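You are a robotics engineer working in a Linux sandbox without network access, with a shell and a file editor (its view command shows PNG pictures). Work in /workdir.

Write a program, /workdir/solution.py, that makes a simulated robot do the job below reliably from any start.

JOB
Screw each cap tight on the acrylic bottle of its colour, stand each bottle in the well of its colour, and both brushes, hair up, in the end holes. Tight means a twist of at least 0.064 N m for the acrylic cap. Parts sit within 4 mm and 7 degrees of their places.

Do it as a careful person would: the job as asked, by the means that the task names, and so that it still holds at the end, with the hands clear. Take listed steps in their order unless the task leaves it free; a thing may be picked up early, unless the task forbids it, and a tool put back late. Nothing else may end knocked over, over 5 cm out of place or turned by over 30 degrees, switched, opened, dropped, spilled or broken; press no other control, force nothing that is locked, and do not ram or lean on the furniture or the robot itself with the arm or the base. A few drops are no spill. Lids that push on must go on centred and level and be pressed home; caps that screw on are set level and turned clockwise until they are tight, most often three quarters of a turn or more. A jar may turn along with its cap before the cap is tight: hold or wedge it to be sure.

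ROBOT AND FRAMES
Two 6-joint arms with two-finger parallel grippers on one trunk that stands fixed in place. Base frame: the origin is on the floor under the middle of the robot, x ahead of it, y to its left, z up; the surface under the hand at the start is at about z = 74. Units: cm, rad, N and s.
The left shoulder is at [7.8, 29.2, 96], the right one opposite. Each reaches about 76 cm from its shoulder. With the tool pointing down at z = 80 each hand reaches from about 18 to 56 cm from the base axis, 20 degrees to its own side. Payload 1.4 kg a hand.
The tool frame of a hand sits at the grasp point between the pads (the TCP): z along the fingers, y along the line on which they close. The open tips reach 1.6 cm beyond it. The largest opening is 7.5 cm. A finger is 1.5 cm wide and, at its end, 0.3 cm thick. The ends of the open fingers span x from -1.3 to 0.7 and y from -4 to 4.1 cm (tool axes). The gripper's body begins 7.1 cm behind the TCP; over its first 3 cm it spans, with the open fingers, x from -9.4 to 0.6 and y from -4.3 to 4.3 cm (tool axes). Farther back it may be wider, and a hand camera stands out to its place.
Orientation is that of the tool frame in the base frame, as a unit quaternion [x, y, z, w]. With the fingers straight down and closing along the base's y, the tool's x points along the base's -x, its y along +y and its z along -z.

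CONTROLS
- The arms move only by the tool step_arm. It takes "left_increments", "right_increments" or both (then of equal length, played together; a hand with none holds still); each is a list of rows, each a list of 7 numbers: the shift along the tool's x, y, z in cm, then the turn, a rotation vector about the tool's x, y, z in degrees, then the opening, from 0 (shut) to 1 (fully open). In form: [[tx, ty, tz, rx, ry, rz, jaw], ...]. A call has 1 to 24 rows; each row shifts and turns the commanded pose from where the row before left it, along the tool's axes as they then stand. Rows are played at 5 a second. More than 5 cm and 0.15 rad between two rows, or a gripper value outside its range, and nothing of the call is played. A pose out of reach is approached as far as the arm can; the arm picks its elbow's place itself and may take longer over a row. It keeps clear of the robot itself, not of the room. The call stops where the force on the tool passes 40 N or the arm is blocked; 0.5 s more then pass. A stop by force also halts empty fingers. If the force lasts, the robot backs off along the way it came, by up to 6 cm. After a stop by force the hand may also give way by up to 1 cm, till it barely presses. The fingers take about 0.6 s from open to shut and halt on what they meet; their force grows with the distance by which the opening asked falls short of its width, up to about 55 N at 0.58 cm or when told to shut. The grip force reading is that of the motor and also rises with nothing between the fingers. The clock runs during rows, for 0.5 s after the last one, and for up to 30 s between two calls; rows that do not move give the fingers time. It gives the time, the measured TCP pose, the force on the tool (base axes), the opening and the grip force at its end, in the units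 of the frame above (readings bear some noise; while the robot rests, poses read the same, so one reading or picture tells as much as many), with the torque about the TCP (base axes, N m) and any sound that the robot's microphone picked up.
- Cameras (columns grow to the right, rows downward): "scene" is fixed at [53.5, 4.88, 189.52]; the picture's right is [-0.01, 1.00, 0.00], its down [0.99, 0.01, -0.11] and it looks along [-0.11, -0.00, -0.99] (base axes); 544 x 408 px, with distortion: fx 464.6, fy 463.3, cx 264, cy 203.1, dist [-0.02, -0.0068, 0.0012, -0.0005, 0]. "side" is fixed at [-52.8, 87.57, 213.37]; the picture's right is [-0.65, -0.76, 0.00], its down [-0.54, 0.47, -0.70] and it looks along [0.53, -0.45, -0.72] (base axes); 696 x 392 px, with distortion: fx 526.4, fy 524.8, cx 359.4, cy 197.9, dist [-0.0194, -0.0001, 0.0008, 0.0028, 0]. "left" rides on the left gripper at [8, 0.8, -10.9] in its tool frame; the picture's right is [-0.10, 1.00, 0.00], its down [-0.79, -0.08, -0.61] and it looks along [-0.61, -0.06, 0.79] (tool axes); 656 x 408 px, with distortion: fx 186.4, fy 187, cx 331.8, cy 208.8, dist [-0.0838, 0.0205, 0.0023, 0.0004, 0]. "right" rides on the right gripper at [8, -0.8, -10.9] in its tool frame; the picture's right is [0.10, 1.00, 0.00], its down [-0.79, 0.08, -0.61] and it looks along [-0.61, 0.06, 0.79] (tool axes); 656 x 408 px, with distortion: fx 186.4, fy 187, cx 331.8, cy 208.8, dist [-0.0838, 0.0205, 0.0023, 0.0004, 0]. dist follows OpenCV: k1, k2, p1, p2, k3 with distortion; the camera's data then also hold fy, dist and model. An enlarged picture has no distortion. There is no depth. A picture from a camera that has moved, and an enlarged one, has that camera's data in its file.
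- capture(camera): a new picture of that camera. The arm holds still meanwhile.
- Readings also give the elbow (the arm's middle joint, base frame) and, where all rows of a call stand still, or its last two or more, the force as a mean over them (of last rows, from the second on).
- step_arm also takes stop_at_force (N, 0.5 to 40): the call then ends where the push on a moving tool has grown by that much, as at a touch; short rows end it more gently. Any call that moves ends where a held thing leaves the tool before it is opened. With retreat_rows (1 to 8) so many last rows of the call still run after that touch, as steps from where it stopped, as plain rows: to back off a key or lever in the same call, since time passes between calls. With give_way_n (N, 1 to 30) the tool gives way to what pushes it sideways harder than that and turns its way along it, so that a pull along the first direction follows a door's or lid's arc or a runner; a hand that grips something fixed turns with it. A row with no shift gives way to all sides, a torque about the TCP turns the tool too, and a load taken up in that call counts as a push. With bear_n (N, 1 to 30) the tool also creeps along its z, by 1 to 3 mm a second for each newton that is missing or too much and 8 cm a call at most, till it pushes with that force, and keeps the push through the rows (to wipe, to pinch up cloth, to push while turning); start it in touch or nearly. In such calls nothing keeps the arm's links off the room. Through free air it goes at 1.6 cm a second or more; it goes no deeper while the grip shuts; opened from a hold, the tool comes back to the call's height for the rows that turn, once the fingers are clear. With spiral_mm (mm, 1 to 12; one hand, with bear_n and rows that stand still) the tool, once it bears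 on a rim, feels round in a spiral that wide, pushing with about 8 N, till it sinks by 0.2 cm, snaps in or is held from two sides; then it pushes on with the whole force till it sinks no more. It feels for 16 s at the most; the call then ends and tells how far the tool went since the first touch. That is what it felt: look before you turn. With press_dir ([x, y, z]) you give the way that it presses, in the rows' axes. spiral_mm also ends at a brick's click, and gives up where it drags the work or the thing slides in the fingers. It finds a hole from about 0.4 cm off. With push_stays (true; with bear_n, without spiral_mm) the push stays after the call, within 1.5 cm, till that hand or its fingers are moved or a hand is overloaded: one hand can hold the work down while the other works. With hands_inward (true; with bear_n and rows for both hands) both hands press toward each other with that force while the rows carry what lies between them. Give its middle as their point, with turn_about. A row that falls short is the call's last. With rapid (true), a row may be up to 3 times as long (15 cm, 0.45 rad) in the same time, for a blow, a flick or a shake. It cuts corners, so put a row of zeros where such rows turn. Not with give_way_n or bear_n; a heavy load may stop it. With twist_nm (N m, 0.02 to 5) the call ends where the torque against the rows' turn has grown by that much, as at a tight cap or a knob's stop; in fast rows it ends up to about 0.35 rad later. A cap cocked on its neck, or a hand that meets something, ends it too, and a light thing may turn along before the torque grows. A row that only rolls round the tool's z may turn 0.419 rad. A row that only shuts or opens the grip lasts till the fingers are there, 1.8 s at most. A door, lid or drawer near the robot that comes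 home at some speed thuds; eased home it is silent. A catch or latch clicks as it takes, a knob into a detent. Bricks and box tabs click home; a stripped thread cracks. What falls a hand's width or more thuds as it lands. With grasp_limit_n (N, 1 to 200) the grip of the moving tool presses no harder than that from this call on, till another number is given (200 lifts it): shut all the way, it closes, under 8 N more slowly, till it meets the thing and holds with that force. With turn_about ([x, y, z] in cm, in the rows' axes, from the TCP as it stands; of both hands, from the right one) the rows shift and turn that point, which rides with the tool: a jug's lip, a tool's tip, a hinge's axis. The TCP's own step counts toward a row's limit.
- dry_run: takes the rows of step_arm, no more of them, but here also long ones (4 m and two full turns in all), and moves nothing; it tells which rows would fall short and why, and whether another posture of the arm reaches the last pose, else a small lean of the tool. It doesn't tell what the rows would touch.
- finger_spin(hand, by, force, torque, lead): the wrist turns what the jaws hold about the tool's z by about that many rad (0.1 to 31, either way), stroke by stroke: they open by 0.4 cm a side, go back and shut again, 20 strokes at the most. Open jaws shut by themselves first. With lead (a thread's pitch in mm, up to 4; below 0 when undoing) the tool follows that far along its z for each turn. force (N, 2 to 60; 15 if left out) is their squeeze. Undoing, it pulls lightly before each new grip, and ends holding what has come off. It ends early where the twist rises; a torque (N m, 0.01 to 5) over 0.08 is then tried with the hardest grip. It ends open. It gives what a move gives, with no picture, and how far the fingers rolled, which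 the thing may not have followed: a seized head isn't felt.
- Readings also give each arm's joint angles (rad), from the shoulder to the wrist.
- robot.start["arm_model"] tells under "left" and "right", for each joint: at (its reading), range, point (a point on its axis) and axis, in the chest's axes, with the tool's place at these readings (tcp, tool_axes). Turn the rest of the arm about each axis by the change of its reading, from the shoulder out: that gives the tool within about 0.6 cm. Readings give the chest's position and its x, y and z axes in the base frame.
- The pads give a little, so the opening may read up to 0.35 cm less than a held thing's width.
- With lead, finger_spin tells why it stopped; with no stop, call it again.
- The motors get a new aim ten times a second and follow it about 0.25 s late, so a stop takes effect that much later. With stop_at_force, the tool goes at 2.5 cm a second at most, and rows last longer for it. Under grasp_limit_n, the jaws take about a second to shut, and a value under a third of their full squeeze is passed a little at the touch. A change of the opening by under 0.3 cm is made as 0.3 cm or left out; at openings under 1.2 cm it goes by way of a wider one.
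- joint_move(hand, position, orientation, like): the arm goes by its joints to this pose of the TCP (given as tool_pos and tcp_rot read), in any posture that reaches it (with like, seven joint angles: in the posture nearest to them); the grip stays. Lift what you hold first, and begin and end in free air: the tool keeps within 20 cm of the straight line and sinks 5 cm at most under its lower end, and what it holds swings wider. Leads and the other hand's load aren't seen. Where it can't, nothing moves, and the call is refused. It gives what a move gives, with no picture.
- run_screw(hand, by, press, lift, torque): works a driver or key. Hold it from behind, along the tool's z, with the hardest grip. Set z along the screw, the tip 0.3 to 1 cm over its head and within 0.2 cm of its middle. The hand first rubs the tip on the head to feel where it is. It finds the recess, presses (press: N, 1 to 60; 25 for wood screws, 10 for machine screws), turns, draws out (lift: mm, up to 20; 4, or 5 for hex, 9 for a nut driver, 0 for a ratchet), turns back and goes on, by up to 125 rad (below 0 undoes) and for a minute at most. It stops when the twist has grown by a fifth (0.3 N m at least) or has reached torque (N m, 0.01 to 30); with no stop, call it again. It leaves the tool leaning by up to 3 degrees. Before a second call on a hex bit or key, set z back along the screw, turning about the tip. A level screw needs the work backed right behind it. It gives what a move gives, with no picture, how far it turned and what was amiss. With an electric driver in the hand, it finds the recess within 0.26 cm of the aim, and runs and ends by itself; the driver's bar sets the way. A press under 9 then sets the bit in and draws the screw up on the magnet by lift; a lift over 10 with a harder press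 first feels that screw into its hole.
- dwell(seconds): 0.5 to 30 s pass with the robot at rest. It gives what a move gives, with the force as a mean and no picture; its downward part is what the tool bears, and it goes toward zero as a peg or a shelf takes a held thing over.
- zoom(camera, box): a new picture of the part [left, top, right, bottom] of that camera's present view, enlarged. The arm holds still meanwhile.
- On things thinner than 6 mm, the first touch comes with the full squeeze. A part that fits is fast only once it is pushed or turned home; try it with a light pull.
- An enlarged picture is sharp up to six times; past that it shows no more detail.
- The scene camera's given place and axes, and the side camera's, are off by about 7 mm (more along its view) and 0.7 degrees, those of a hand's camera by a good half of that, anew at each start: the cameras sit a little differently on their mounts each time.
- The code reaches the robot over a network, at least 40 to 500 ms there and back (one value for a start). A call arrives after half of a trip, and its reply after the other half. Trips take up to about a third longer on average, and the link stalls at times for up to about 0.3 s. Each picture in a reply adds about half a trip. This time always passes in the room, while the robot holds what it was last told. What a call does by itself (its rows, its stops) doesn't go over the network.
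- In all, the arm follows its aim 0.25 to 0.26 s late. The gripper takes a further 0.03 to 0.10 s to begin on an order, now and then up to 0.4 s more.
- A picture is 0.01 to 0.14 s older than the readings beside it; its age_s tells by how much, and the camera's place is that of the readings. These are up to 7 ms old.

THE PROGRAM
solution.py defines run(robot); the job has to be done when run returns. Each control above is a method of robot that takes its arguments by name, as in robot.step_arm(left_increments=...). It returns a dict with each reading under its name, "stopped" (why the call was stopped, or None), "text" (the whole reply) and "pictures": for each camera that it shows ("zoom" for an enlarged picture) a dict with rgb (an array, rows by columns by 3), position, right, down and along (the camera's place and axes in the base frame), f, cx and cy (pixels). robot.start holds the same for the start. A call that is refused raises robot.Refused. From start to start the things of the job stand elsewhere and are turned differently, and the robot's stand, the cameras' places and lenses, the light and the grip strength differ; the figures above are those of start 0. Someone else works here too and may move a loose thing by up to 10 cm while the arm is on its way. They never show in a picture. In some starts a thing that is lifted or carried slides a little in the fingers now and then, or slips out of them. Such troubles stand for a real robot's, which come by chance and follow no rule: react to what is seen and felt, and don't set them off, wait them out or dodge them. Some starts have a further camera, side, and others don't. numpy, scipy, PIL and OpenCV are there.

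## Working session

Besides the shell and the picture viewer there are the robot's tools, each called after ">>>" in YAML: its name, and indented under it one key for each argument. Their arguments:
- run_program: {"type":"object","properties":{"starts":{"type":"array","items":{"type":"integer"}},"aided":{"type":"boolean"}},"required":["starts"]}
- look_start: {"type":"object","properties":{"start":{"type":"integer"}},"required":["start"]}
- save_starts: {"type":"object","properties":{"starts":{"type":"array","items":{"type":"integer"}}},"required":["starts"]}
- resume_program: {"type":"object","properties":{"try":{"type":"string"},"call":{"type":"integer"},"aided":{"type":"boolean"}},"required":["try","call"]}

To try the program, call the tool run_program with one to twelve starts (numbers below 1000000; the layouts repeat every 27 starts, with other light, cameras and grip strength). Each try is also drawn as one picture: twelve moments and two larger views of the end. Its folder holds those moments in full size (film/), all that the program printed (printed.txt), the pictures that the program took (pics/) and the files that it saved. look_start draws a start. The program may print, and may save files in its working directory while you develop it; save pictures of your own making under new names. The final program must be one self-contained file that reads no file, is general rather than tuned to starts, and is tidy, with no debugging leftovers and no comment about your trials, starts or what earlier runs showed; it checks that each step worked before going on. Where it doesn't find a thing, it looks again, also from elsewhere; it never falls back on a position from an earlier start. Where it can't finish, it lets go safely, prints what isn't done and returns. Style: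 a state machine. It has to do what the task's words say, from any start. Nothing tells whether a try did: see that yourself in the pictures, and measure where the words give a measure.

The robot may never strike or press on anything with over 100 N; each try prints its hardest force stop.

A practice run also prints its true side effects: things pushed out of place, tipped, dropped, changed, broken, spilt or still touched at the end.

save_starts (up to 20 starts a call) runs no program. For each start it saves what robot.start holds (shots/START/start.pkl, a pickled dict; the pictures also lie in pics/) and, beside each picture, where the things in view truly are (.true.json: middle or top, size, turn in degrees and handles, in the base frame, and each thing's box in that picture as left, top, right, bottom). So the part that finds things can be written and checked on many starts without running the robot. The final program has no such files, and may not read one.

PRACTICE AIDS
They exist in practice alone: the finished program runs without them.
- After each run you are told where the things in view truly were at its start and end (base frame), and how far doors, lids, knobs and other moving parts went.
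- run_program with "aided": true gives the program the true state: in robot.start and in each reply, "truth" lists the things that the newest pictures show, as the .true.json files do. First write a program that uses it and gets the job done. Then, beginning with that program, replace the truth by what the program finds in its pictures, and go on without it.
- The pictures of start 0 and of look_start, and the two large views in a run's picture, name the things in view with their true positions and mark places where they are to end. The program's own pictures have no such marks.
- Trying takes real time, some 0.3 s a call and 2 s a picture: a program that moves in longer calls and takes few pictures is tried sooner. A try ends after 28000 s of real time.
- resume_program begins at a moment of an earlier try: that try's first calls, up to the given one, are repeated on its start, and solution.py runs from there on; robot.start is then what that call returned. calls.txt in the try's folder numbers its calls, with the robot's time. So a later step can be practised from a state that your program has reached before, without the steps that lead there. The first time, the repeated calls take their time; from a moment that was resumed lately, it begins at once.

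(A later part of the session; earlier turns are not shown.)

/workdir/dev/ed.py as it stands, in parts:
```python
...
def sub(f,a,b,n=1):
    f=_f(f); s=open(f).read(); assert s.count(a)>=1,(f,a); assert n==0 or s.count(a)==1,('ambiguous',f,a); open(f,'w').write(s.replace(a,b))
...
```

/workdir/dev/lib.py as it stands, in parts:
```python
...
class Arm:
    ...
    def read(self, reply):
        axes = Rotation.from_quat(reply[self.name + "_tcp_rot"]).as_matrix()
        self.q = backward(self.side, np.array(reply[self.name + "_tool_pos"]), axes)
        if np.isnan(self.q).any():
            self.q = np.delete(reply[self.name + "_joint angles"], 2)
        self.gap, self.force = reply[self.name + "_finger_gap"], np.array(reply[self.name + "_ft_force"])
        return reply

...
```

```bash
cd /workdir; cat parts/80* parts/85*
```

```text
# ----------------------------------------------------------------- finding


def locate_camera(scene, view, spread, rng):
    """Correct a view's camera pose by the stand and the board; gives the number of edge points that agree."""
    points, tangents = scene.landmarks(view.place)
    near = ((points - view.place) @ view.axes[:, 2] > 3) & np.all(np.abs(view.project(points) / view.size - 0.5) < 0.7, 1)
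    points, tangents, spread = points[near], tangents[near], np.repeat(spread, 3)

    def outline(correction, view):
        turn = from_vector(correction[..., :3])
        return (points - view.place - correction[..., None, 3:]) @ turn + view.place, tangents @ turn, near[near]

    if len(points) < 20:
        return 0
    guess = search_outline([view], outline, np.zeros(6), spread, rng, 1500)
    fit = max((fit_outline([view], outline, guess + np.append(np.zeros(3), slip), 1.5 * spread, prior=np.zeros(6))
               for slip in (scene.stand.slips() if spread[3] > 0.6 else np.zeros((1, 3)))), key=Fit.share)
    if fit.share() < 0.78 or fit.count() < 20:
        return 0
    view.axes, view.place = from_vector(fit.values[:3]) @ view.axes, view.place + fit.values[3:]
    view.covariance = fit.covariance
    return fit.count()


def fit_stand(stand, view, solids, spread, rng):
    """The stand where a view with a known camera shows it, or None."""
    points, tangents = stand.edges(view.place)
    clear = in_sight(points, view.place, solids + stand.solids())

    def outline(pose, _):
        turn = inverse(about(2, pose[..., 3]))
        return (points - stand.origin) @ turn + stand.origin + pose[..., None, :3], tangents @ turn, clear

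    spread = np.array([spread, spread, 0.1 if spread < 0.6 else 0.001, 0.05 * spread])
    guess = search_outline([view], outline, np.zeros(4), spread, rng, 1000)
    fit = max((fit_outline([view], outline, guess + np.append(slip, 0), spread)
               for slip in (stand.slips() if spread[0] > 0.6 else np.zeros((1, 3)))), key=Fit.share)
    x, y, z = stand.origin + fit.values[:3]
    return Stand(x, y, stand.yaw + fit.values[3], z) if fit.share() > 0.55 and fit.count() > 24 else None


@dataclass
class Sighting:
    """A thing fitted to pictures."""
    thing: Thing
    fit: Fit
    tint: np.ndarray                    # of its coloured parts
    painted: float                      # the share of these parts that has this tint
    strain: float                       # how far it is from where it was expected, in squared spreads

    def fits(self):
        return self.fit.share() > 0.66 and self.fit.count() > 20

    def is_sure(self):
        """A cap that doesn't show its coloured top has to fit all the better."""
        share = self.fit.share()
        return self.fits() and (share > 0.8 if self.thing.is_overturned() else self.painted > min(0.7, 1.45 - share))

    def is_proof(self):
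        """Whether it is enough to place a thing that was missing."""
        return self.is_sure() and self.fit.share() > 0.7 and self.fit.count() > 60

    def bears_out(self):
        """Whether it agrees with what was expected, if only faintly, as it does in a shadow."""
        return self.fit.share() > 0.55 and self.fit.count() > 20 and self.painted > 0.6 and self.strain < 4

    def is_screened(self):
        """Whether too little of it is in sight to tell anything."""
        return self.fit.shown.sum() < 28

    def is_absent(self):
        return not self.is_screened() and self.fit.share() < 0.5 and self.painted < 0.45

    def merit(self):
        return self.fit.share() + 0.4 * self.painted + 0.03 * np.log(self.fit.count() + 1) - 0.008 * min(self.strain, 20)


def likeness(tints, tint=None):
    """From 0 to 1, how plainly tints show a colour, or the colour of a given tint."""
    return np.clip((norm(tints) - 0.2) / 0.2, 0, 1) * (tint is None or unit(tints) @ unit(tint) > 0.9)


def label_shifts(thing, view):
    """For a bottle's outline, shifts from its foot to the plainer edge of the label, where that is white."""
    points = thing.shape.outline(thing.middle, thing.axis, view.place)[0]
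    height = (points - thing.at(0)) @ thing.axis
    out, (low, high) = unit(points - thing.at(height)), LABEL_HEIGHTS
    pixels = view.project(thing.at([[high - 0.4], [high + 0.4]]) + thing.shape.radius * out)
    (label, shoulder), (bright, dark) = sample(view.tint, pixels), sample(view.softened, pixels)
    white = (norm(label - WHITE) < 0.22) & (norm(label - shoulder) > 0.15) & ((bright - dark).max(1) > 1.0)
    chosen = white & view.shows(pixels[0]) & (height < 0.35) & (dot(out, unit(view.place - points)) > 0.15)
    return (thing.at(low) + thing.shape.radius * out - points) * chosen[:, None] * (thing.shape.name == "bottle")


def fit_thing(thing, views, solids, spread, rng=None, side=None, slack=0.001):
    """Fit a thing to views. The spread is that of its shift to one side, to the other and along it, and of its tilts."""
    side = across(thing.axis)[0] if side is None else side
    frame, spread = np.array([side, np.cross(thing.axis, side), thing.axis]), np.array(spread)

    def pose(values):
        return thing.middle + values[..., :3] @ frame, unit(thing.axis + values[..., 3:] @ frame[:2])

    def outline(values, view):
        points, tangents, usable = thing.shape.outline(*pose(values), view.place)
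        return points + shifts[view], tangents, usable & clear[view]

    shifts = {view: label_shifts(thing, view) for view in views}
    clear = {view: in_sight(thing.shape.outline(thing.middle, thing.axis, view.place)[0], view.place, solids + [thing])
             for view in views}
    guess = np.zeros(5) if rng is None else search_outline(views, outline, np.zeros(5), spread, rng, 750)
    fit = fit_outline(views, outline, guess, spread, (6, 4, 3, 2.5), np.zeros(5),
                      np.multiply(slack, [view.scale_at(thing.middle) for view in views]))
    middle, axis = pose(fit.values)
    tints = [np.zeros((1, 2))]
    for view in views:
        points, facing = thing.shape.paint_points(middle, axis, view.place)
        pixels = view.project(points)
        tints.append(sample(view.tint, pixels)[facing & view.shows(pixels) & in_sight(points, view.place, solids)])
    tints = np.vstack(tints)
    tint = np.median(tints, axis=0)
    return Sighting(replace(thing, middle=middle, axis=axis), fit, tint, likeness(tints, tint).mean(),
                    np.sum((fit.values / spread) ** 2))


def resting_spread(thing, shift):
    """The spread for fitting a thing that rests on something and may be off by about a shift."""
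    may_lean = thing.shape is CAP and shift > 0.5
    if abs(thing.axis[2]) > 0.995 and not may_lean:
        return shift, shift, 0.08, 0.008, 0.008
    if abs(thing.axis[2]) < 0.1:
        return shift, 0.15, shift, 0.03 + 1.5 * shift / thing.shape.length, 0.03
    return shift, shift, 0.25, 0.15, 0.15


def showing(views, point, most=7):
    """The views that show a point largest."""
    views = [view for view in views if view.shows(view.project(point), 6) and (point - view.place) @ view.axes[:, 2] > 3]
    views = sorted(views, key=lambda view: -view.scale_at(point))[:most]
    return [view for view in views if view.scale_at(point) > 0.45 * views[0].scale_at(point)]


def fit_resting(thing, views, solids, shift, rng):
    """Fit a thing that rests on something, leaving out the worst views where several others agree."""
    first = fit_thing(thing, views, solids, resting_spread(thing, shift), rng, slack=0.15)
    good = [view for view, shown, matched in zip(views, first.fit.shown, first.fit.matched) if matched > 0.6 * shown + 4]
    if max(2, 0.4 * len(views)) <= len(good) < len(views):
        return fit_thing(first.thing, good, solids, resting_spread(thing, 0.2), slack=0.15)
    return first


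def raised(scene, spots, height):
    return spots * [1, 1, 0] + np.outer(scene.support(spots) + height, UP)


def cap_poses(scene, point, dropped):
    """Sets of middles and axes for a cap near a point: upright, askew on the board's rim, and as a fall leaves it."""
    spots = point + np.stack(grid(*[np.arange(-3, 4) * 0.4] * 2, 0), 1)
    outward = unit([-scene.inside_board(point + step) for step in np.eye(3)] + scene.inside_board(point))
    yield [(middle, UP) for middle in raised(scene, spots, CAP.length / 2)]
    for slope in (0.25, 0.45):
        yield [(spot * [1, 1, 0] + (BOARD_Z + 0.95) * UP, unit(UP + slope * outward))
               for spot in spots[np.abs(scene.inside_board(spots)) < 1.6]]
    if dropped:
        yield [(middle, -UP) for middle in raised(scene, spots, CAP.length / 2)]
        for azimuths in np.array_split(about(2, AZIMUTHS)[..., 0], 2):
            yield [(middle, axis) for middle in raised(scene, spots, CAP.radius) for axis in azimuths]


def long_poses(scene, shape, point, dropped):
    """The same for a bottle or a brush with a part near a point: upright, lying, and with one end on something."""
    if point[2] > BOARD_Z + 4:
        for spots in np.array_split(point + np.stack(grid(*[np.arange(-3, 4) * 0.25] * 2, 0), 1), 3):
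            yield [(middle, UP) for middle in raised(scene, spots, shape.length / 2)]
        return
    azimuths = about(2, degrees(0, 358, 2 if shape is BRUSH else 10))[..., 0]
    flat = [(0, 0), (REST_HEIGHT, 0)] if shape is BRUSH else [(0, 0)]
    sloping = [(abs(rise) / 2, rise / shape.length) for rise in (-5.5, -4, -2.3, 2.3, 4, 5.5) if dropped]
    for ways in (flat, sloping):
        for heights in np.array_split([1, 3, 5, 7, 9, 11, 13, 18.6] if shape is BRUSH else [0.4, 1, 3.5, 6.5, 7.2, 8], 3):
            yield [pose for lift, slope in ways for axes in [np.sqrt(1 - slope ** 2) * azimuths + slope * UP]
                   for height in heights
                   for pose in zip(raised(scene, point + (shape.length / 2 - height) * axes, shape.radius + lift), axes)]


def likeliest(shape, poses, views, tint):
    """The one of some poses that suits the edges and a tint in the views best: its merit, and the thing."""
    merits = outline_merit(views, lambda trials, view: shape.outline(trials[:, 0], trials[:, 1], view.place), poses)
    for view in views:
        points, facing = shape.paint_points(poses[:, 0], poses[:, 1], view.place)
        pixels = view.project(points)
        shown = facing & view.shows(pixels)
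        painted = (dot(shown, likeness(sample(view.tint, pixels), tint)) + 0.4) / (shown.sum(1) + 1)
        merits += 0.4 / len(views) * painted
    return merits.max(), Thing(shape, None, *poses[merits.argmax()])


def best_sighting(scene, shapes, point, views, rng, dropped):
    """The thing that explains best what the views show at a point, or None."""
    views = showing(views, point)
    guesses = [likeliest(shape, np.array(poses), views, None) for shape in shapes if views
               for poses in (cap_poses(scene, point, dropped) if shape is CAP else long_poses(scene, shape, point, dropped))
               if poses]
    guesses.sort(key=lambda guess: -guess[0])
    count, margin = (6, 0.25) if dropped else (4, 0.12)
    sightings = [fit_resting(thing, views, scene.solids(), 0.35, rng)
                 for merit, thing in guesses[:count] if merit > max(0.28, guesses[0][0] - margin)]
    best = max(sightings, key=Sighting.merit, default=None)
    if best and best.thing.shape is not CAP and best.thing.tilt() > 1:
        line, reach = best.thing, best.thing.shape.length
        for way in (1, -1):
            poses = np.array([(middle, way * line.axis) for middle in line.at(np.arange(0, reach, 0.2))])
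            slid = likeliest(line.shape, poses, views, best.tint)[1]
            sightings.append(fit_resting(slid, showing(views, slid.middle) or views, scene.solids(), 0.15, None))
    return max(filter(Sighting.is_proof, sightings), key=Sighting.merit, default=None)


def vivid_spots(scene, views, height):
    """Points at a height above the board where the views agree on a colour that nothing known explains."""
    xs, ys = np.arange(-22, 27.1, 0.3), np.arange(-58, 58.1, 0.3)
    points = scene.on_board(xs, ys, BOARD_Z + height)
    votes, count = np.zeros(len(points)), 0.6
    known = [solid.centre + cube(0, 1) * (solid.half + 0.2) @ solid.axes.T
             for solid in scene.solids() if solid.half.max() < 30 and solid not in scene.rests]
    for view in views:
        mask = np.zeros(view.rgb.shape[:2], np.float32)
        for corners in known:
            if ((corners - view.place) @ view.axes[:, 2]).min() > 1:
                cv2.fillConvexPoly(mask, cv2.convexHull(view.project(corners).astype(np.int32)), 1)
        pixels = view.project(points)
        shown = view.shows(pixels) & (sample(mask, pixels) < 0.5)
        votes, count = votes + shown * likeness(sample(view.tint, pixels)), count + shown
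    chart = cv2.GaussianBlur((votes / count).reshape(len(xs), len(ys)), (0, 0), 1.5 if height < 4 else 3.0)
    peaks = np.flatnonzero((chart == cv2.dilate(chart, np.ones((11, 11)))) & (chart > 0.36))
    spots, merits = points[peaks], chart.ravel()[peaks]
    return spots[np.argsort(-merits - (scene.inside_board(spots) > -2))][:40]


def paint_of(scene, tint):
    """The well whose mark has a tint, or None."""
    cosines = scene.hues @ unit(tint)
    return int(cosines.argmax()) if cosines.max() > 0.85 and norm(tint) > 0.25 else None


def identify(scene, sighting):
    """The missing thing that a sighting shows, or None."""
    seen, paint = sighting.thing, paint_of(scene, sighting.tint)
    kind = {BRUSH: scene.brushes, CAP: scene.caps}.get(seen.shape, scene.bottles)
    missing = [thing for thing in scene.missing() if thing in kind]
    if seen.shape is BRUSH:
        return missing[0] if missing and norm(sighting.tint) > 0.3 else None
    if seen.is_overturned() and len(missing) == 1:
        return missing[0]
    return next((thing for thing in missing if thing.paint == paint), None)


def refit(scene, thing, views, rng=None, screens=()):
    """The best sighting of a known thing at its place, in any shape that it may have; None if no view shows it."""
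    views = showing(views, thing.middle)
    return max((fit_resting(scene.settled(thing).shaped(shape), views, scene.solids([thing]) + list(screens), 0.25, rng)
                for shape in thing.looks() if views), key=Sighting.merit, default=None)


def review(scene, views, rng):
    """Check the known things against the views; those that are gone become missing."""
    for thing in scene.things():
        sighting = thing.middle is not None and refit(scene, thing, views, rng)
        if sighting and sighting.is_sure():
            thing.update(sighting.thing)
        elif sighting and sighting.is_absent():
            thing.middle = None


def search(scene, views, rng, dropped):
    """Look for the missing things, maybe also as a fall leaves them; gives the vivid spots that stay unexplained."""
    for thing in scene.missing():
        for foot in scene.homes(thing):
            if scene.room_at(foot + 7.5 * UP) > 0:
                sighting = refit(scene, thing.put(foot), views, rng)
                if thing.middle is None and sighting and sighting.is_proof() and identify(scene, sighting) is thing:
                    thing.update(sighting.thing)
    spots = []
    for height, kinds in ((7.2, BOTTLES), (1.8, BOTTLES + [CAP, BRUSH])):
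        for point in vivid_spots(scene, views, height):
            shapes = [shape for shape in kinds if any(shape in thing.looks() for thing in scene.missing())]
            if scene.room_at(point) > 0.5:
                sighting = best_sighting(scene, shapes, point, views, rng, dropped)
                thing = sighting and scene.room_at(sighting.thing.middle) > 0.3 and identify(scene, sighting)
                if thing:
                    thing.update(sighting.thing)
                spots.append(point)
    return [point for point in spots if scene.room_at(point) > 1.5]
# ----------------------------------------------------------------- looking

STAND_COUNT = 130                       # edge points that make a view of the whole stand trustworthy


class Surveyor:
    """Moves the hands through free air, and uses the cameras to keep the scene up to date."""

    def __init__(self, robot):
        self.arms = [Arm(robot, name) for name in ("left", "right")]
        self.scene, self.overhead = Scene(self.arms), Camera(robot, "scene")
        self.rng = np.random.default_rng(0)

    def other(self, arm):
        return self.arms[arm is self.arms[0]]

    def travel(self, arm, goals, stride=3.0):
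        """Go to the first of some sets of joint angles to which there is a way."""
        for goal in np.atleast_2d(goals)[:8]:
            path = route(self.scene, arm, goal)
            if path is not None:
                return arm.follow(path, stride)
        raise Trouble(f"no free way for the {arm.name} arm")

    def park(self, arm):
        if not arm.parked:
            self.travel(arm, PARKED)
            arm.parked = True

    def park_both(self):
        for arm in sorted(self.arms, key=lambda arm: -arm.side * arm.pose()[0][1]):
            self.park(arm)

    def move(self, arm, goals, stride=3.0):
        """Travel with the other hand out of the way."""
        self.park(self.other(arm))
        if arm.parked:
            arm.anchor()                # a stop of the other arm resets this one's commanded pose, too
        self.travel(arm, goals, stride)

    def look_at(self, points, distances, earlier):
        """A picture of the points by the nearer hand, from another side than earlier ones; None if out of reach."""
        target = points.mean(0)
        arm = min(self.arms, key=lambda arm: norm(target - arm_root(arm.side)))
        q, eyes = viewpoints(self.scene, arm, target, distances, 0.55, self.rng)
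        if not len(q):
            return None
        rays = unit(eyes - target)
        others = [unit(view.place - target) for view in earlier if view.shows(view.project(target))]
        novelty = np.min([np.full(len(q), 0.7)] + [angle_between(rays, other) for other in others], axis=0)
        self.move(arm, q[np.argsort(0.12 * norm(q - arm.q) - 0.6 * rays[:, 2] - novelty)])
        return self.look_from(arm, points)

    def look_from(self, arm, points):
        """A picture by a hand's camera, whose pose is corrected by the landmarks in it."""
        view = arm.camera.look(points)
        if locate_camera(self.scene, view, (0.012, 0.35), self.rng):
            arm.note(view)
        return view

    def look_down(self, points):
        """A picture by the overhead camera, with the arms masked."""
        view = self.overhead.look(points)
        for arm in self.arms:
            joints = np.vstack([*forward(arm.side, arm.q)[2], arm.camera.pose_at(arm.q)[0]])
            view.hide(np.vstack([np.linspace(a, b, 9) for a, b in zip(joints, joints[1:])]), 6.5)
        return view

    def watch(self, arm, points):
        """A picture of the points by the other, parked hand, with the working arm masked."""
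        view = self.other(arm).camera.look(points)
        centres, radii = arm.balls(arm.q, arm.gap)
        view.hide(centres, radii + 0.2)
        return view

    def stands_in_view(self, look):
        """Poses at which pictures show the stand, each with its picture."""
        for candidate in stand_candidates(look(np.stack(grid([20, 70], [-45, 45], BOARD_Z), 1))):
            view = look(candidate.corners(3))
            stand = fit_stand(candidate, view, [], 0.8, self.rng)
            if stand:
                yield stand, view

    def find_stand(self):
        """Look for the stand on its board from above and, failing that, with each hand."""
        scene = self.scene
        for arm in [None] + self.arms:
            if arm:
                self.move(arm, backward(arm.side, np.array([30, 12 * arm.side, 112]), tool_axes(-0.3 * arm.side, 0.8)))
            for scene.stand, view in self.stands_in_view(arm.camera.look if arm else self.look_down):
                scene.lay_board()
                if locate_camera(scene, view, (0.012, 0.7), self.rng) > STAND_COUNT:
                    if not arm:
                        self.overhead.adopt(view)
                    return
            scene.stand = scene.board = None
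        raise Trouble("the stand is not to be found")

    def follow_stand(self):
        """Find the stand anew if it has been moved on its board."""
        view = self.look_down(self.scene.stand.corners(3))
        if not fit_stand(self.scene.stand, view, self.scene.clutter(), 0.3, self.rng):
            self.scene.stand = next(self.stands_in_view(self.look_down), [self.scene.stand])[0]

    def calibrate(self, arm):
        """Learn an arm's errors from pictures of the stand in many postures; gives the pictures."""
        stand, postures, views = self.scene.stand, [], []
        arm.errors, arm.stations = arm.USUAL_ERRORS, []
        for _ in range(16):
            target = stand.at([0, self.rng.uniform(-4, 4), DECK_HEIGHT])
            q, eyes = viewpoints(self.scene, arm, target, (21, 30), 0.6, self.rng)
            q = q[stand.local(eyes)[:, 0] < 4]
            if not len(q):
                continue
            apart = norm((q[:, None] - postures) * [2, 1, 1, 1, 1.5, 0.7]).min(1) if postures else -norm(q - q.mean(0))
            self.move(arm, q[np.argsort(-apart)])
            postures.append(arm.q)
            view = arm.camera.look(stand.corners(4 if len(views) < 2 else 2))
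            if locate_camera(self.scene, view, (0.015, 0.4) if views else (0.05, 1.5), self.rng) > STAND_COUNT:
                views.append(view)
                arm.note(view)
                if arm.calibrate() < 2.5 and len(views) >= 8:
                    return views
        raise Trouble(f"the {arm.name} hand's camera doesn't make out the stand")

    def sweep(self):
        """Pictures of the board and the table round it, from above and by both hands."""
        scene, views = self.scene, []
        self.park_both()
        self.follow_stand()
        for arm in self.arms:
            self.look_from(arm, scene.stand.corners(2))
        tiles = [self.look_down(scene.on_board([x - 14, x + 14], [y - 16, y + 16], BOARD_Z))
                 for x, y in zip(*grid([-10, 10], [-42, -14, 14, 42]))]
        for view in tiles:
            locate_camera(scene, view, (0.002, 0.15), self.rng)
        for y, x in zip(*grid([-42, -21, 0, 21, 42], [-9, 9])):
            view = self.look_at(scene.on_board([x - 13, x + 13], [y - 13, y + 13], BOARD_Z + 2), (26, 33), views)
            views += [view] if view else []
        return tiles + views

    def survey(self, views=()):
        """Check all known things and look for the others; where a spot stays unclear, from nearer by."""
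        scene, views = self.scene, list(views) + self.sweep()
        for arm in self.arms:
            arm.calibrate()
        review(scene, views, self.rng)
        scene.lost = []
        for spot in search(scene, views, self.rng, any(thing.failures for thing in scene.things()))[:6]:
            if scene.missing() and scene.room_at(spot) > 1.5:
                near = []
                for _ in range(3):
                    near += filter(None, [self.look_at(cube(spot, 7), (20, 26), near)])
                search(scene, near, self.rng, True)
        if scene.missing():
            search(scene, views, self.rng, True)
```

```bash
cd /workdir; cat dev/trace.py; cat dev/harness.py; cat dev/t_turn.py
```

```text
RESUME=None
MODES={}
#CONFIG
_T0=time.process_time(); REC=[]
def _truth_of(thing,scene):
    """nearest true thing of that kind, in my frame"""
    R=_R[0]; st=[t for t in R.truth if t['name']=='paint stand']
    if st: _R[1]=Stand(*st[0]['centre'][:2],np.radians(st[0]['yaw']+90))
    if _R[1] is None or scene.stand is None: return None
    name={'cap':'acrylic cap','bottle':'acrylic bottle','brush':'shader brush'}[thing.shape.name]
    ref=thing.at(4.4) if name=='acrylic bottle' else thing.middle
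    C=[(scene.stand.at(_R[1].local(np.array(t['centre']))),t) for t in R.truth if t['name']==name]
    if not C: return None
    c,t=min(C,key=lambda x:norm(x[0]-ref)); return ref-c,t
def _err(thing,scene):
    x=_truth_of(thing,scene)
    return '' if x is None else 'err %s tilt %.1f/%s'%(x[0],np.degrees(thing.tilt()),x[1]['tilt'])
def _near(name,p):
    C=[t for t in _R[0].truth if t['name']==name]
    if not C or _R[1] is None: return None
    p=_R[1].at(_J[0].scene.stand.local(p)); t=min(C,key=lambda t:norm(t['centre']-p)); return t['centre'],t['yaw'],t['tilt']
_R=[None,None]; _J=[None]
def wrap(cls,name,before=None,after=None):
    f=getattr(cls,name) if isinstance(cls,type) else globals()[name]
    def g(*a,**k):
        if before: before(*a,**k)
        r=f(*a,**k)
        if after: after(r,*a,**k)
        return r
    if isinstance(cls,type): setattr(cls,name,g)
    else: globals()[name]=g
def slim(v):
    w=object.__new__(View); w.__dict__.update({k:x for k,x in v.__dict__.items() if k not in('rgb','hidden','edge_field','tint','softened')}); return w
def _look(view,cam,points):
    view.call=_R[0].n
    if isinstance(cam,HandCamera): view.hand=(cam.arm.pose(),cam.arm.gap)
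wrap(Camera,'look',after=_look)
_deep=[0]
def _fit(r,thing,views,solids,spread,rng=None,side=None,slack=0.001):
    if _J[0].state.name not in('SURVEY','VERIFY'):
        REC.append(dict(thing=replace(thing),views=[slim(v) for v in views],solids=solids,spread=spread,side=side,slack=slack,out=r.thing,share=r.fit.share(),truth=_truth_of(r.thing,_J[0].scene)))
        if np.min(slack)<.01: P('      fit #%d %s L%.2f sp %.2f share %.2f n %s paint %.2f d %s %s'%(views[0].call,thing.shape.name,thing.shape.length,spread[1],r.fit.share(),'+'.join('%d/%d'%x for x in zip(r.fit.matched,r.fit.shown)),r.painted,r.thing.middle-thing.middle,_err(r.thing,_J[0].scene)))
        elif r.is_absent(): P('      ABSENT #%d %s share %.2f n %d paint %.2f'%(views[0].call,thing,r.fit.share(),r.fit.count(),r.painted))
wrap(None,'fit_thing',after=_fit)
wrap(None,'fit_stand',after=lambda r,stand,view,*a: P('      stand #%d'%view.call,r and (r.origin-stand.origin,round(np.degrees(r.yaw-stand.yaw),2))))
wrap(Arm,'settle',after=lambda r,a,q,tol,pt: P('      settle %.2f/%.2f n%d'%(a.miss(q,pt),tol,_R[0].n)))
wrap(Arm,'calibrate',after=lambda r,a: len(a.stations)>=8 and P('   cal',a.name,len(a.stations),'%.2f'%r,np.degrees(a.errors[:6]),a.errors[6:9],np.degrees(a.errors[9:14]),a.errors[14:17]))
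SENDS=[]
def _send(r,a,aims,**o):
    import sys
    names=[]; f=sys._getframe()
    while f:
        if f.f_code.co_name not in('g','_send','run','<module>','_run_code'): names.append(f.f_code.co_name)
        f=f.f_back
    SENDS.append(dict(n=_R[0].n,t=_R[0].t,side=a.side,aims=np.array(aims),q=a.q,force=a.force,moment=_R[0].last[a.name+'_moment'],gap=a.gap,where=names[:5],stopped=r,errors=a.errors))
wrap(Arm,'send',after=_send)
def _glide(r,a,tcp,axes,stride=1.0,push=0.0):
    if stride==0.4: P('      down push %d: off %s F %s'%(push,a.pose()[0]-tcp,a.force))
wrap(Arm,'glide',after=_glide)
wrap(Worker,'close_on',after=lambda r,w,a,tcp,axes,th,width: P('      closed gap %.2f off %s'%(a.gap,a.pose()[0]-tcp)))
wrap(Worker,'inspect_load',after=lambda r,w,a,v: P('    load',a.load.middle,a.load.axis,'slid',r and round(r,2)))
wrap(Worker,'stroke',after=lambda r,w,a,tcp,arc,push: P('    stroke %.0f of %d stopped %s'%(np.degrees(r[0]),10*len(arc)-10,r[1]),_near('acrylic cap',tcp),_near('acrylic bottle',tcp)))
wrap(Worker,'hanging',after=lambda r,w,a,b: P('    hangs',bool(r),r and (r.middle,r.axis),_near('acrylic bottle',b.middle)))
def _placed(r,w,arm,thing,goals,onto=None):
    t=onto or thing
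    P('    placed',t,t.at(0),'home' if w.scene.is_home(t) else '',_near({'cap':'acrylic cap','bottle':'acrylic bottle','brush':'shader brush'}[thing.shape.name],t.middle),onto and _near('acrylic bottle',t.middle))
wrap(Worker,'place',after=_placed)
def _survey(r,job):
    for t in job.scene.things(): P('     ',t,t.shape.length,'MISSING' if t.middle is None else (t.middle,_err(t,job.scene)))
wrap(Job,'survey',after=_survey)
def _desc(t):
    tcp,ax=t.arm.pose(t.pick)
    return '%s %s cost %.2f lean %.0f held %.0f from %s -> %s %s%s'%(t.thing,t.arm.name,t.cost,np.degrees(np.arccos(-ax[2,2])),np.degrees(np.arctan2(t.held.axis[0],-t.held.axis[2])),t.thing.middle,t.goal.at(0),'LYING' if t.goal.tilt()>1 else '','ONTO' if t.onto else '')
def _state(name):
    f=getattr(Job,name)
    def g(job):
        R=_R[0]
        if name in('choose','survey') and job.scene.hues is not None: dump('ck_%d.pkl'%R.n,R,job)
        P('%s call %d t %.0f cpu %.0f'%(name.upper(),R.n,R.t,time.process_time()-_T0),_desc(job.transfer) if name=='pick' else job.subject if name=='tighten' else '')
        try: return f(job)
        except Exception as e:
            P('  !!! %r'%e, '' if isinstance(e,Trouble) else traceback.format_exc()); raise
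    setattr(Job,name,g)
for _n in 'start survey choose pick place tighten recover verify finish'.split(): _state(_n)
import os
START=int(os.getcwd().split('start')[-1].split('_')[0])
def _limit(job):
    m=MODES.get(START,MODES.get(None))
    if m is None or job.scene.hues is None: return
    sc=job.scene
    for t in sc.bottles+sc.caps+sc.brushes:
        want=('b' in m) if t.shape is BRUSH else str(t.paint) in m
        if not want: t.failures=99
    if all(sc.is_home(t) or t.failures>=MOST_FAILURES for t in sc.bottles+sc.brushes):
        if '+' in m:
            MODES[START]=None
            for t in sc.bottles+sc.caps+sc.brushes: t.failures%=99
        else: job.searches=9
wrap(Job,'choose',before=_limit)
def run(robot):
    R=_R[0]=Counting(robot,RESUME[1] if RESUME else 0)
    _J[0]=load_state('/workdir/runs/%s/ck_%d.pkl'%RESUME,R) if RESUME else Job(R)
    if RESUME:
        _J[0].early_views=[]
        for a,vs in getattr(_J[0].worker,'located',{}).items():
            a.stations=[]
            for v in vs: a.note(v)
    try: _J[0].run()
    finally:
        dump('rec.pkl',R,REC); dump('sends.pkl',R,SENDS); print('calls',R.n,'t',R.t,'cpu %.0f'%(time.process_time()-_T0),'MB',__import__('resource').getrusage(0).ru_maxrss//1024)
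import pickle, time, traceback
np.set_printoptions(precision=2,suppress=True,linewidth=200)
_S1,_S2=SCREWING[1:3]
LOGF=open('log.txt','w')
def P(*a): print(*a,file=LOGF,flush=True)
class Counting:
    """robot wrapper that counts calls (for resume_program) """
    def __init__(s,robot,n=0): s.__dict__.update(r=robot,n=n,start=robot.start,Refused=robot.Refused,last=robot.start,t=robot.start['t'],truth=[])
    def __getattr__(s,k):
        f=getattr(s.r,k)
        def g(**kw):
            s.last=f(**kw); s.n+=1; s.t=s.last.get('t',s.t)
            if s.last.get('pictures') and s.last.get('truth') is not None: s.truth=s.last['truth']
            if s.last.get('stopped'): P('   [call %d %s stopped: %s]'%(s.n,k,s.last['stopped']))
            odd={k:v for k,v in s.last.items() if not k.startswith(('left_','right_','chest')) and 'joints allow' not in k and k not in ('stopped','text','t','pictures','truth')}
            if odd and k!='zoom': P('   [call %d %s]'%(s.n,str(odd)[:300]))
            return s.last
        return g
def dump(path,robot,obj):
    class Pk(pickle.Pickler):
        def persistent_id(s,o):
            if o is robot: return 'robot'
            if isinstance(o,type) and globals().get(o.__name__) is o: return 'cls:'+o.__name__
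            if isinstance(o,State): return 'state:'+o.name
            if isinstance(o,Shape): return next(('cls:'+k for k in ('CAP','BOTTLE','CAPPED','LOOSE','BRUSH','_S1','_S2') if globals()[k] is o),None)
        def reducer_override(s,o):
            if isinstance(o,View):
                return (object.__new__,(View,),{k:(None if k=='hidden' else v) for k,v in o.__dict__.items() if k not in ('edge_field','tint','softened','rgb')})
            return NotImplemented
    with open(path,'wb') as f: Pk(f).dump(obj)
def load_state(path,robot):
    class Up(pickle.Unpickler):
        def persistent_load(s,p): return robot if p=='robot' else State[p[6:]] if p[:6]=='state:' else globals()[p[4:]]
    return Up(open(path,'rb')).load()
import sys,re,glob
for f in sorted(glob.glob('/workdir/runs/%s_*/log.txt'%sys.argv[1])):
    out=[];rel=None
    for l in open(f):
        m=re.match(r'\s+placed the bottle.*\(\[.*\], (\S+), \d+\) \(\[.*\], (\S+), \d+\)',l)
        if m:
            if rel is not None: out.append(seq)
            rel=float(m[1])-float(m[2]); seq=[]; tot=0; by=float(m[2])
        m=re.match(r'\s+stroke (\d+) of (\d+) stopped (\w+) \(\[.*, (\S+)\], (\S+), \d+\) \(\[.*\], (\S+), \d+\)',l)
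        if m and rel is not None:
            r=float(m[5])-float(m[6]); d=(rel-r+60)%360-60; tot+=d; rel=r; db=(by-float(m[6])+180)%360-180; by=float(m[6])
            seq.append('%d%s(%d)'%(tot,'!' if m[3]=='True' else '',db))
    out.append(seq)
    print(f.split('/')[3][4:],' | '.join(' '.join(s[3:]) for s in out))
```

```bash
cd /workdir; python3 dev/t_turn.py 030; ls runs | tail -15; cat runs/030_start63/printed.txt | tail; ls runs/030_start63 | head -30
```

```text
start54 445(2) 595!(1) 714!(7) | 446(2) 593!(4) 708!(3) | 442(3) 590!(2) 711!(11) | 445(2) 592(4) 711!(22) 721!(2) | 446(2) 595(1) 720!(14) 721!(2)
start55 447(1) 596(2) 715!(22) 720!(-2) | 447(2) 596(2) 716!(20) 720!(7) | 444(2) 592!(2) 709!(3) | 446(2) 594(2) 715!(19) 720!(4) | 446(1) 596!(1) 715!(2)
start56 448(1) 597(2) 713!(25) 714(11) 720!(23) | 443(3) 591!(2) 712!(7) | 443(2) 590!(3) 708!(4) | 444(2) 591!(2) 708!(4) | 447(1) 596!(2) 711!(1)
start59 447(1) 596!(1) 609(-1) 638(1) 720!(18) 720!(2) | 447(1) 596(0) 720!(16) 720!(1) | 444(2) 592!(3) 709!(17) | 447(0) 596(1) 720!(16) 720!(5) | 445(1) 594!(1) 721!(10)
start60 449(1) 598(2) 721!(18) 721!(2) | 449(1) 598!(1) 720!(4) | 446(1) 595(1) 721!(14) 720!(3) | 446(2) 593!(2) 714!(16) | 446(1) 594(2) 720!(14) 720!(1)
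start62 447(3) 595(2) 715!(20) 721!(-4) | 184(1) 331(2) 479(2) 628(1) 716!(12) 719!(-1) | 448(1) 597!(1) 720!(15) | 447(1) 594(2) 719!(16) 721!(-1) | 449(1) 598!(1) 714!(4)
start63 449(1) 600!(0) 717!(1) | 450(1) 600!(1) 721!(8) | 446(2) 596!(0) 641(1) 670!(0) 712!(1) | 449(0) 599!(1) 719!(2) | 195(1) 344(1) 492(1) 642!(1) 703!(1)
start64 447(2) 597!(0) 710!(16) | 447(1) 596(1) 719!(18) 720!(1) | 448(1) 597!(1) 721!(6) | 448(0) 597(1) 719!(19) 719!(2) | 444(1) 592!(1) 712!(2)
start67 447(1) 596(1) 719!(17) 720!(1) | 448(2) 597!(1) 602(-1) 631(1) 720!(11) 720!(1) | 447(1) 596(1) 719!(17) 719!(3) | 445(2) 591(3) 720!(11) 720!(2) | 447(2) 596!(2) 721!(10)
start75 448(1) 596(2) 715!(21) 721!(-2) | 444(3) 592!(2) 714!(5) | 443(2) 590(3) 714!(16) 719!(-2) | 447(1) 596(1) 721!(16) 721!(2) | 446(0) 595!(1) 720!(7)
start78 448(1) 599(0) 721!(18) 720!(3) | 448(0) 597!(1) 714!(-1) | 448(1) 597(1) 720!(17) 720!(3) | 446(1) 593!(3) 713!(-1) | 446(1) 595!(1) 713!(0)
start80 446(2) 593!(3) 714!(6) | 443(2) 591!(3) 708!(0) | 444(1) 592!(2) 714!(13) | 446(2) 594!(2) 711!(2) | 448(1) 597(1) 711(26) 720!(21) 720!(3)
029_start46
029_start52
029_start53
030_start54
030_start55
030_start56
030_start59
030_start60
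030_start62
030_start63
030_start64
030_start67
030_start75
030_start78
030_start80
PICK: the cap of well 5 is not to be seen where it should be
All caps are tight, and all bottles and brushes stand in their places.
calls 1052 t 1725.4 cpu 123 MB 297
calls.txt
ck_1011.pkl
ck_103.pkl
ck_1040.pkl
ck_149.pkl
ck_218.pkl
ck_243.pkl
ck_287.pkl
ck_351.pkl
ck_373.pkl
ck_420.pkl
ck_49.pkl
ck_504.pkl
ck_527.pkl
ck_562.pkl
ck_630.pkl
ck_641.pkl
ck_677.pkl
ck_721.pkl
ck_802.pkl
ck_84.pkl
ck_855.pkl
ck_881.pkl
ck_904.pkl
ck_931.pkl
ck_951.pkl
ck_983.pkl
film
film.png
log.txt
```

```bash
cd /workdir; cp -r parts /tmp/parts_030b; awk 'length>120 {print FILENAME": "FNR": "length}' parts/*.py; cat dev/ed.py; python3 - <<'P'
import ast,re,collections
src=open('/workdir/dev/lib.py').read()
t=ast.parse(src)
names=collections.Counter(re.findall(r'[A-Za-z_][A-Za-z_0-9]*',re.sub(r'#.*','',src)))
defs=set()
for n in ast.walk(t):
    if isinstance(n,(ast.FunctionDef,ast.ClassDef)): defs.add(n.name)
    if isinstance(n,ast.Name) and isinstance(n.ctx,ast.Store): defs.add(n.id)
    if isinstance(n,ast.Attribute) and isinstance(n.ctx,ast.Store): defs.add(n.attr)
    if isinstance(n,ast.alias): defs.add(n.asname or n.name)
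    if isinstance(n,ast.arg): defs.add(n.arg)
print([d for d in sorted(defs) if names[d]<2])
# unused locals / args
for f in ast.walk(t):
    if isinstance(f,ast.FunctionDef):
        st={n.id for n in ast.walk(f) if isinstance(n,ast.Name) and isinstance(n.ctx,ast.Store)}|{a.arg for a in f.args.args}
        ld={n.id for n in ast.walk(f) if isinstance(n,ast.Name) and isinstance(n.ctx,ast.Load)}
        u=st-ld-{'_','self'}
        if u: print(f.name,u)
P
python3 -m pyflakes solution.py 2>&1 | head; python3 -m pycodestyle --max-line-length=120 solution.py 2>&1 | head
```

```text
parts/40_arm.py: 96: 121
parts/80_finding.py: 7: 122
parts/80_finding.py: 76: 121
parts/80_finding.py: 97: 121
parts/80_finding.py: 138: 121
parts/80_finding.py: 146: 121
parts/80_finding.py: 180: 122
parts/80_finding.py: 183: 121
parts/80_finding.py: 202: 124
import glob
def _f(f):
    if f.startswith('/'): return f
    g=glob.glob('/workdir/parts/%s*.py'%f); return g[0] if g else '/workdir/'+f
def sub(f,a,b,n=1):
    f=_f(f); s=open(f).read(); assert s.count(a)>=1,(f,a); assert n==0 or s.count(a)==1,('ambiguous',f,a); open(f,'w').write(s.replace(a,b))
def between(f,a,b,new):
    f=_f(f); s=open(f).read(); i=s.index(a); j=len(s) if b is None else s.index(b,i); open(f,'w').write(s[:i]+new+s[j:])
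['__str__', 'choose', 'finish', 'on_level', 'recover', 'verify']
python3.13: No module named pyflakes
python3.13: No module named pycodestyle
```

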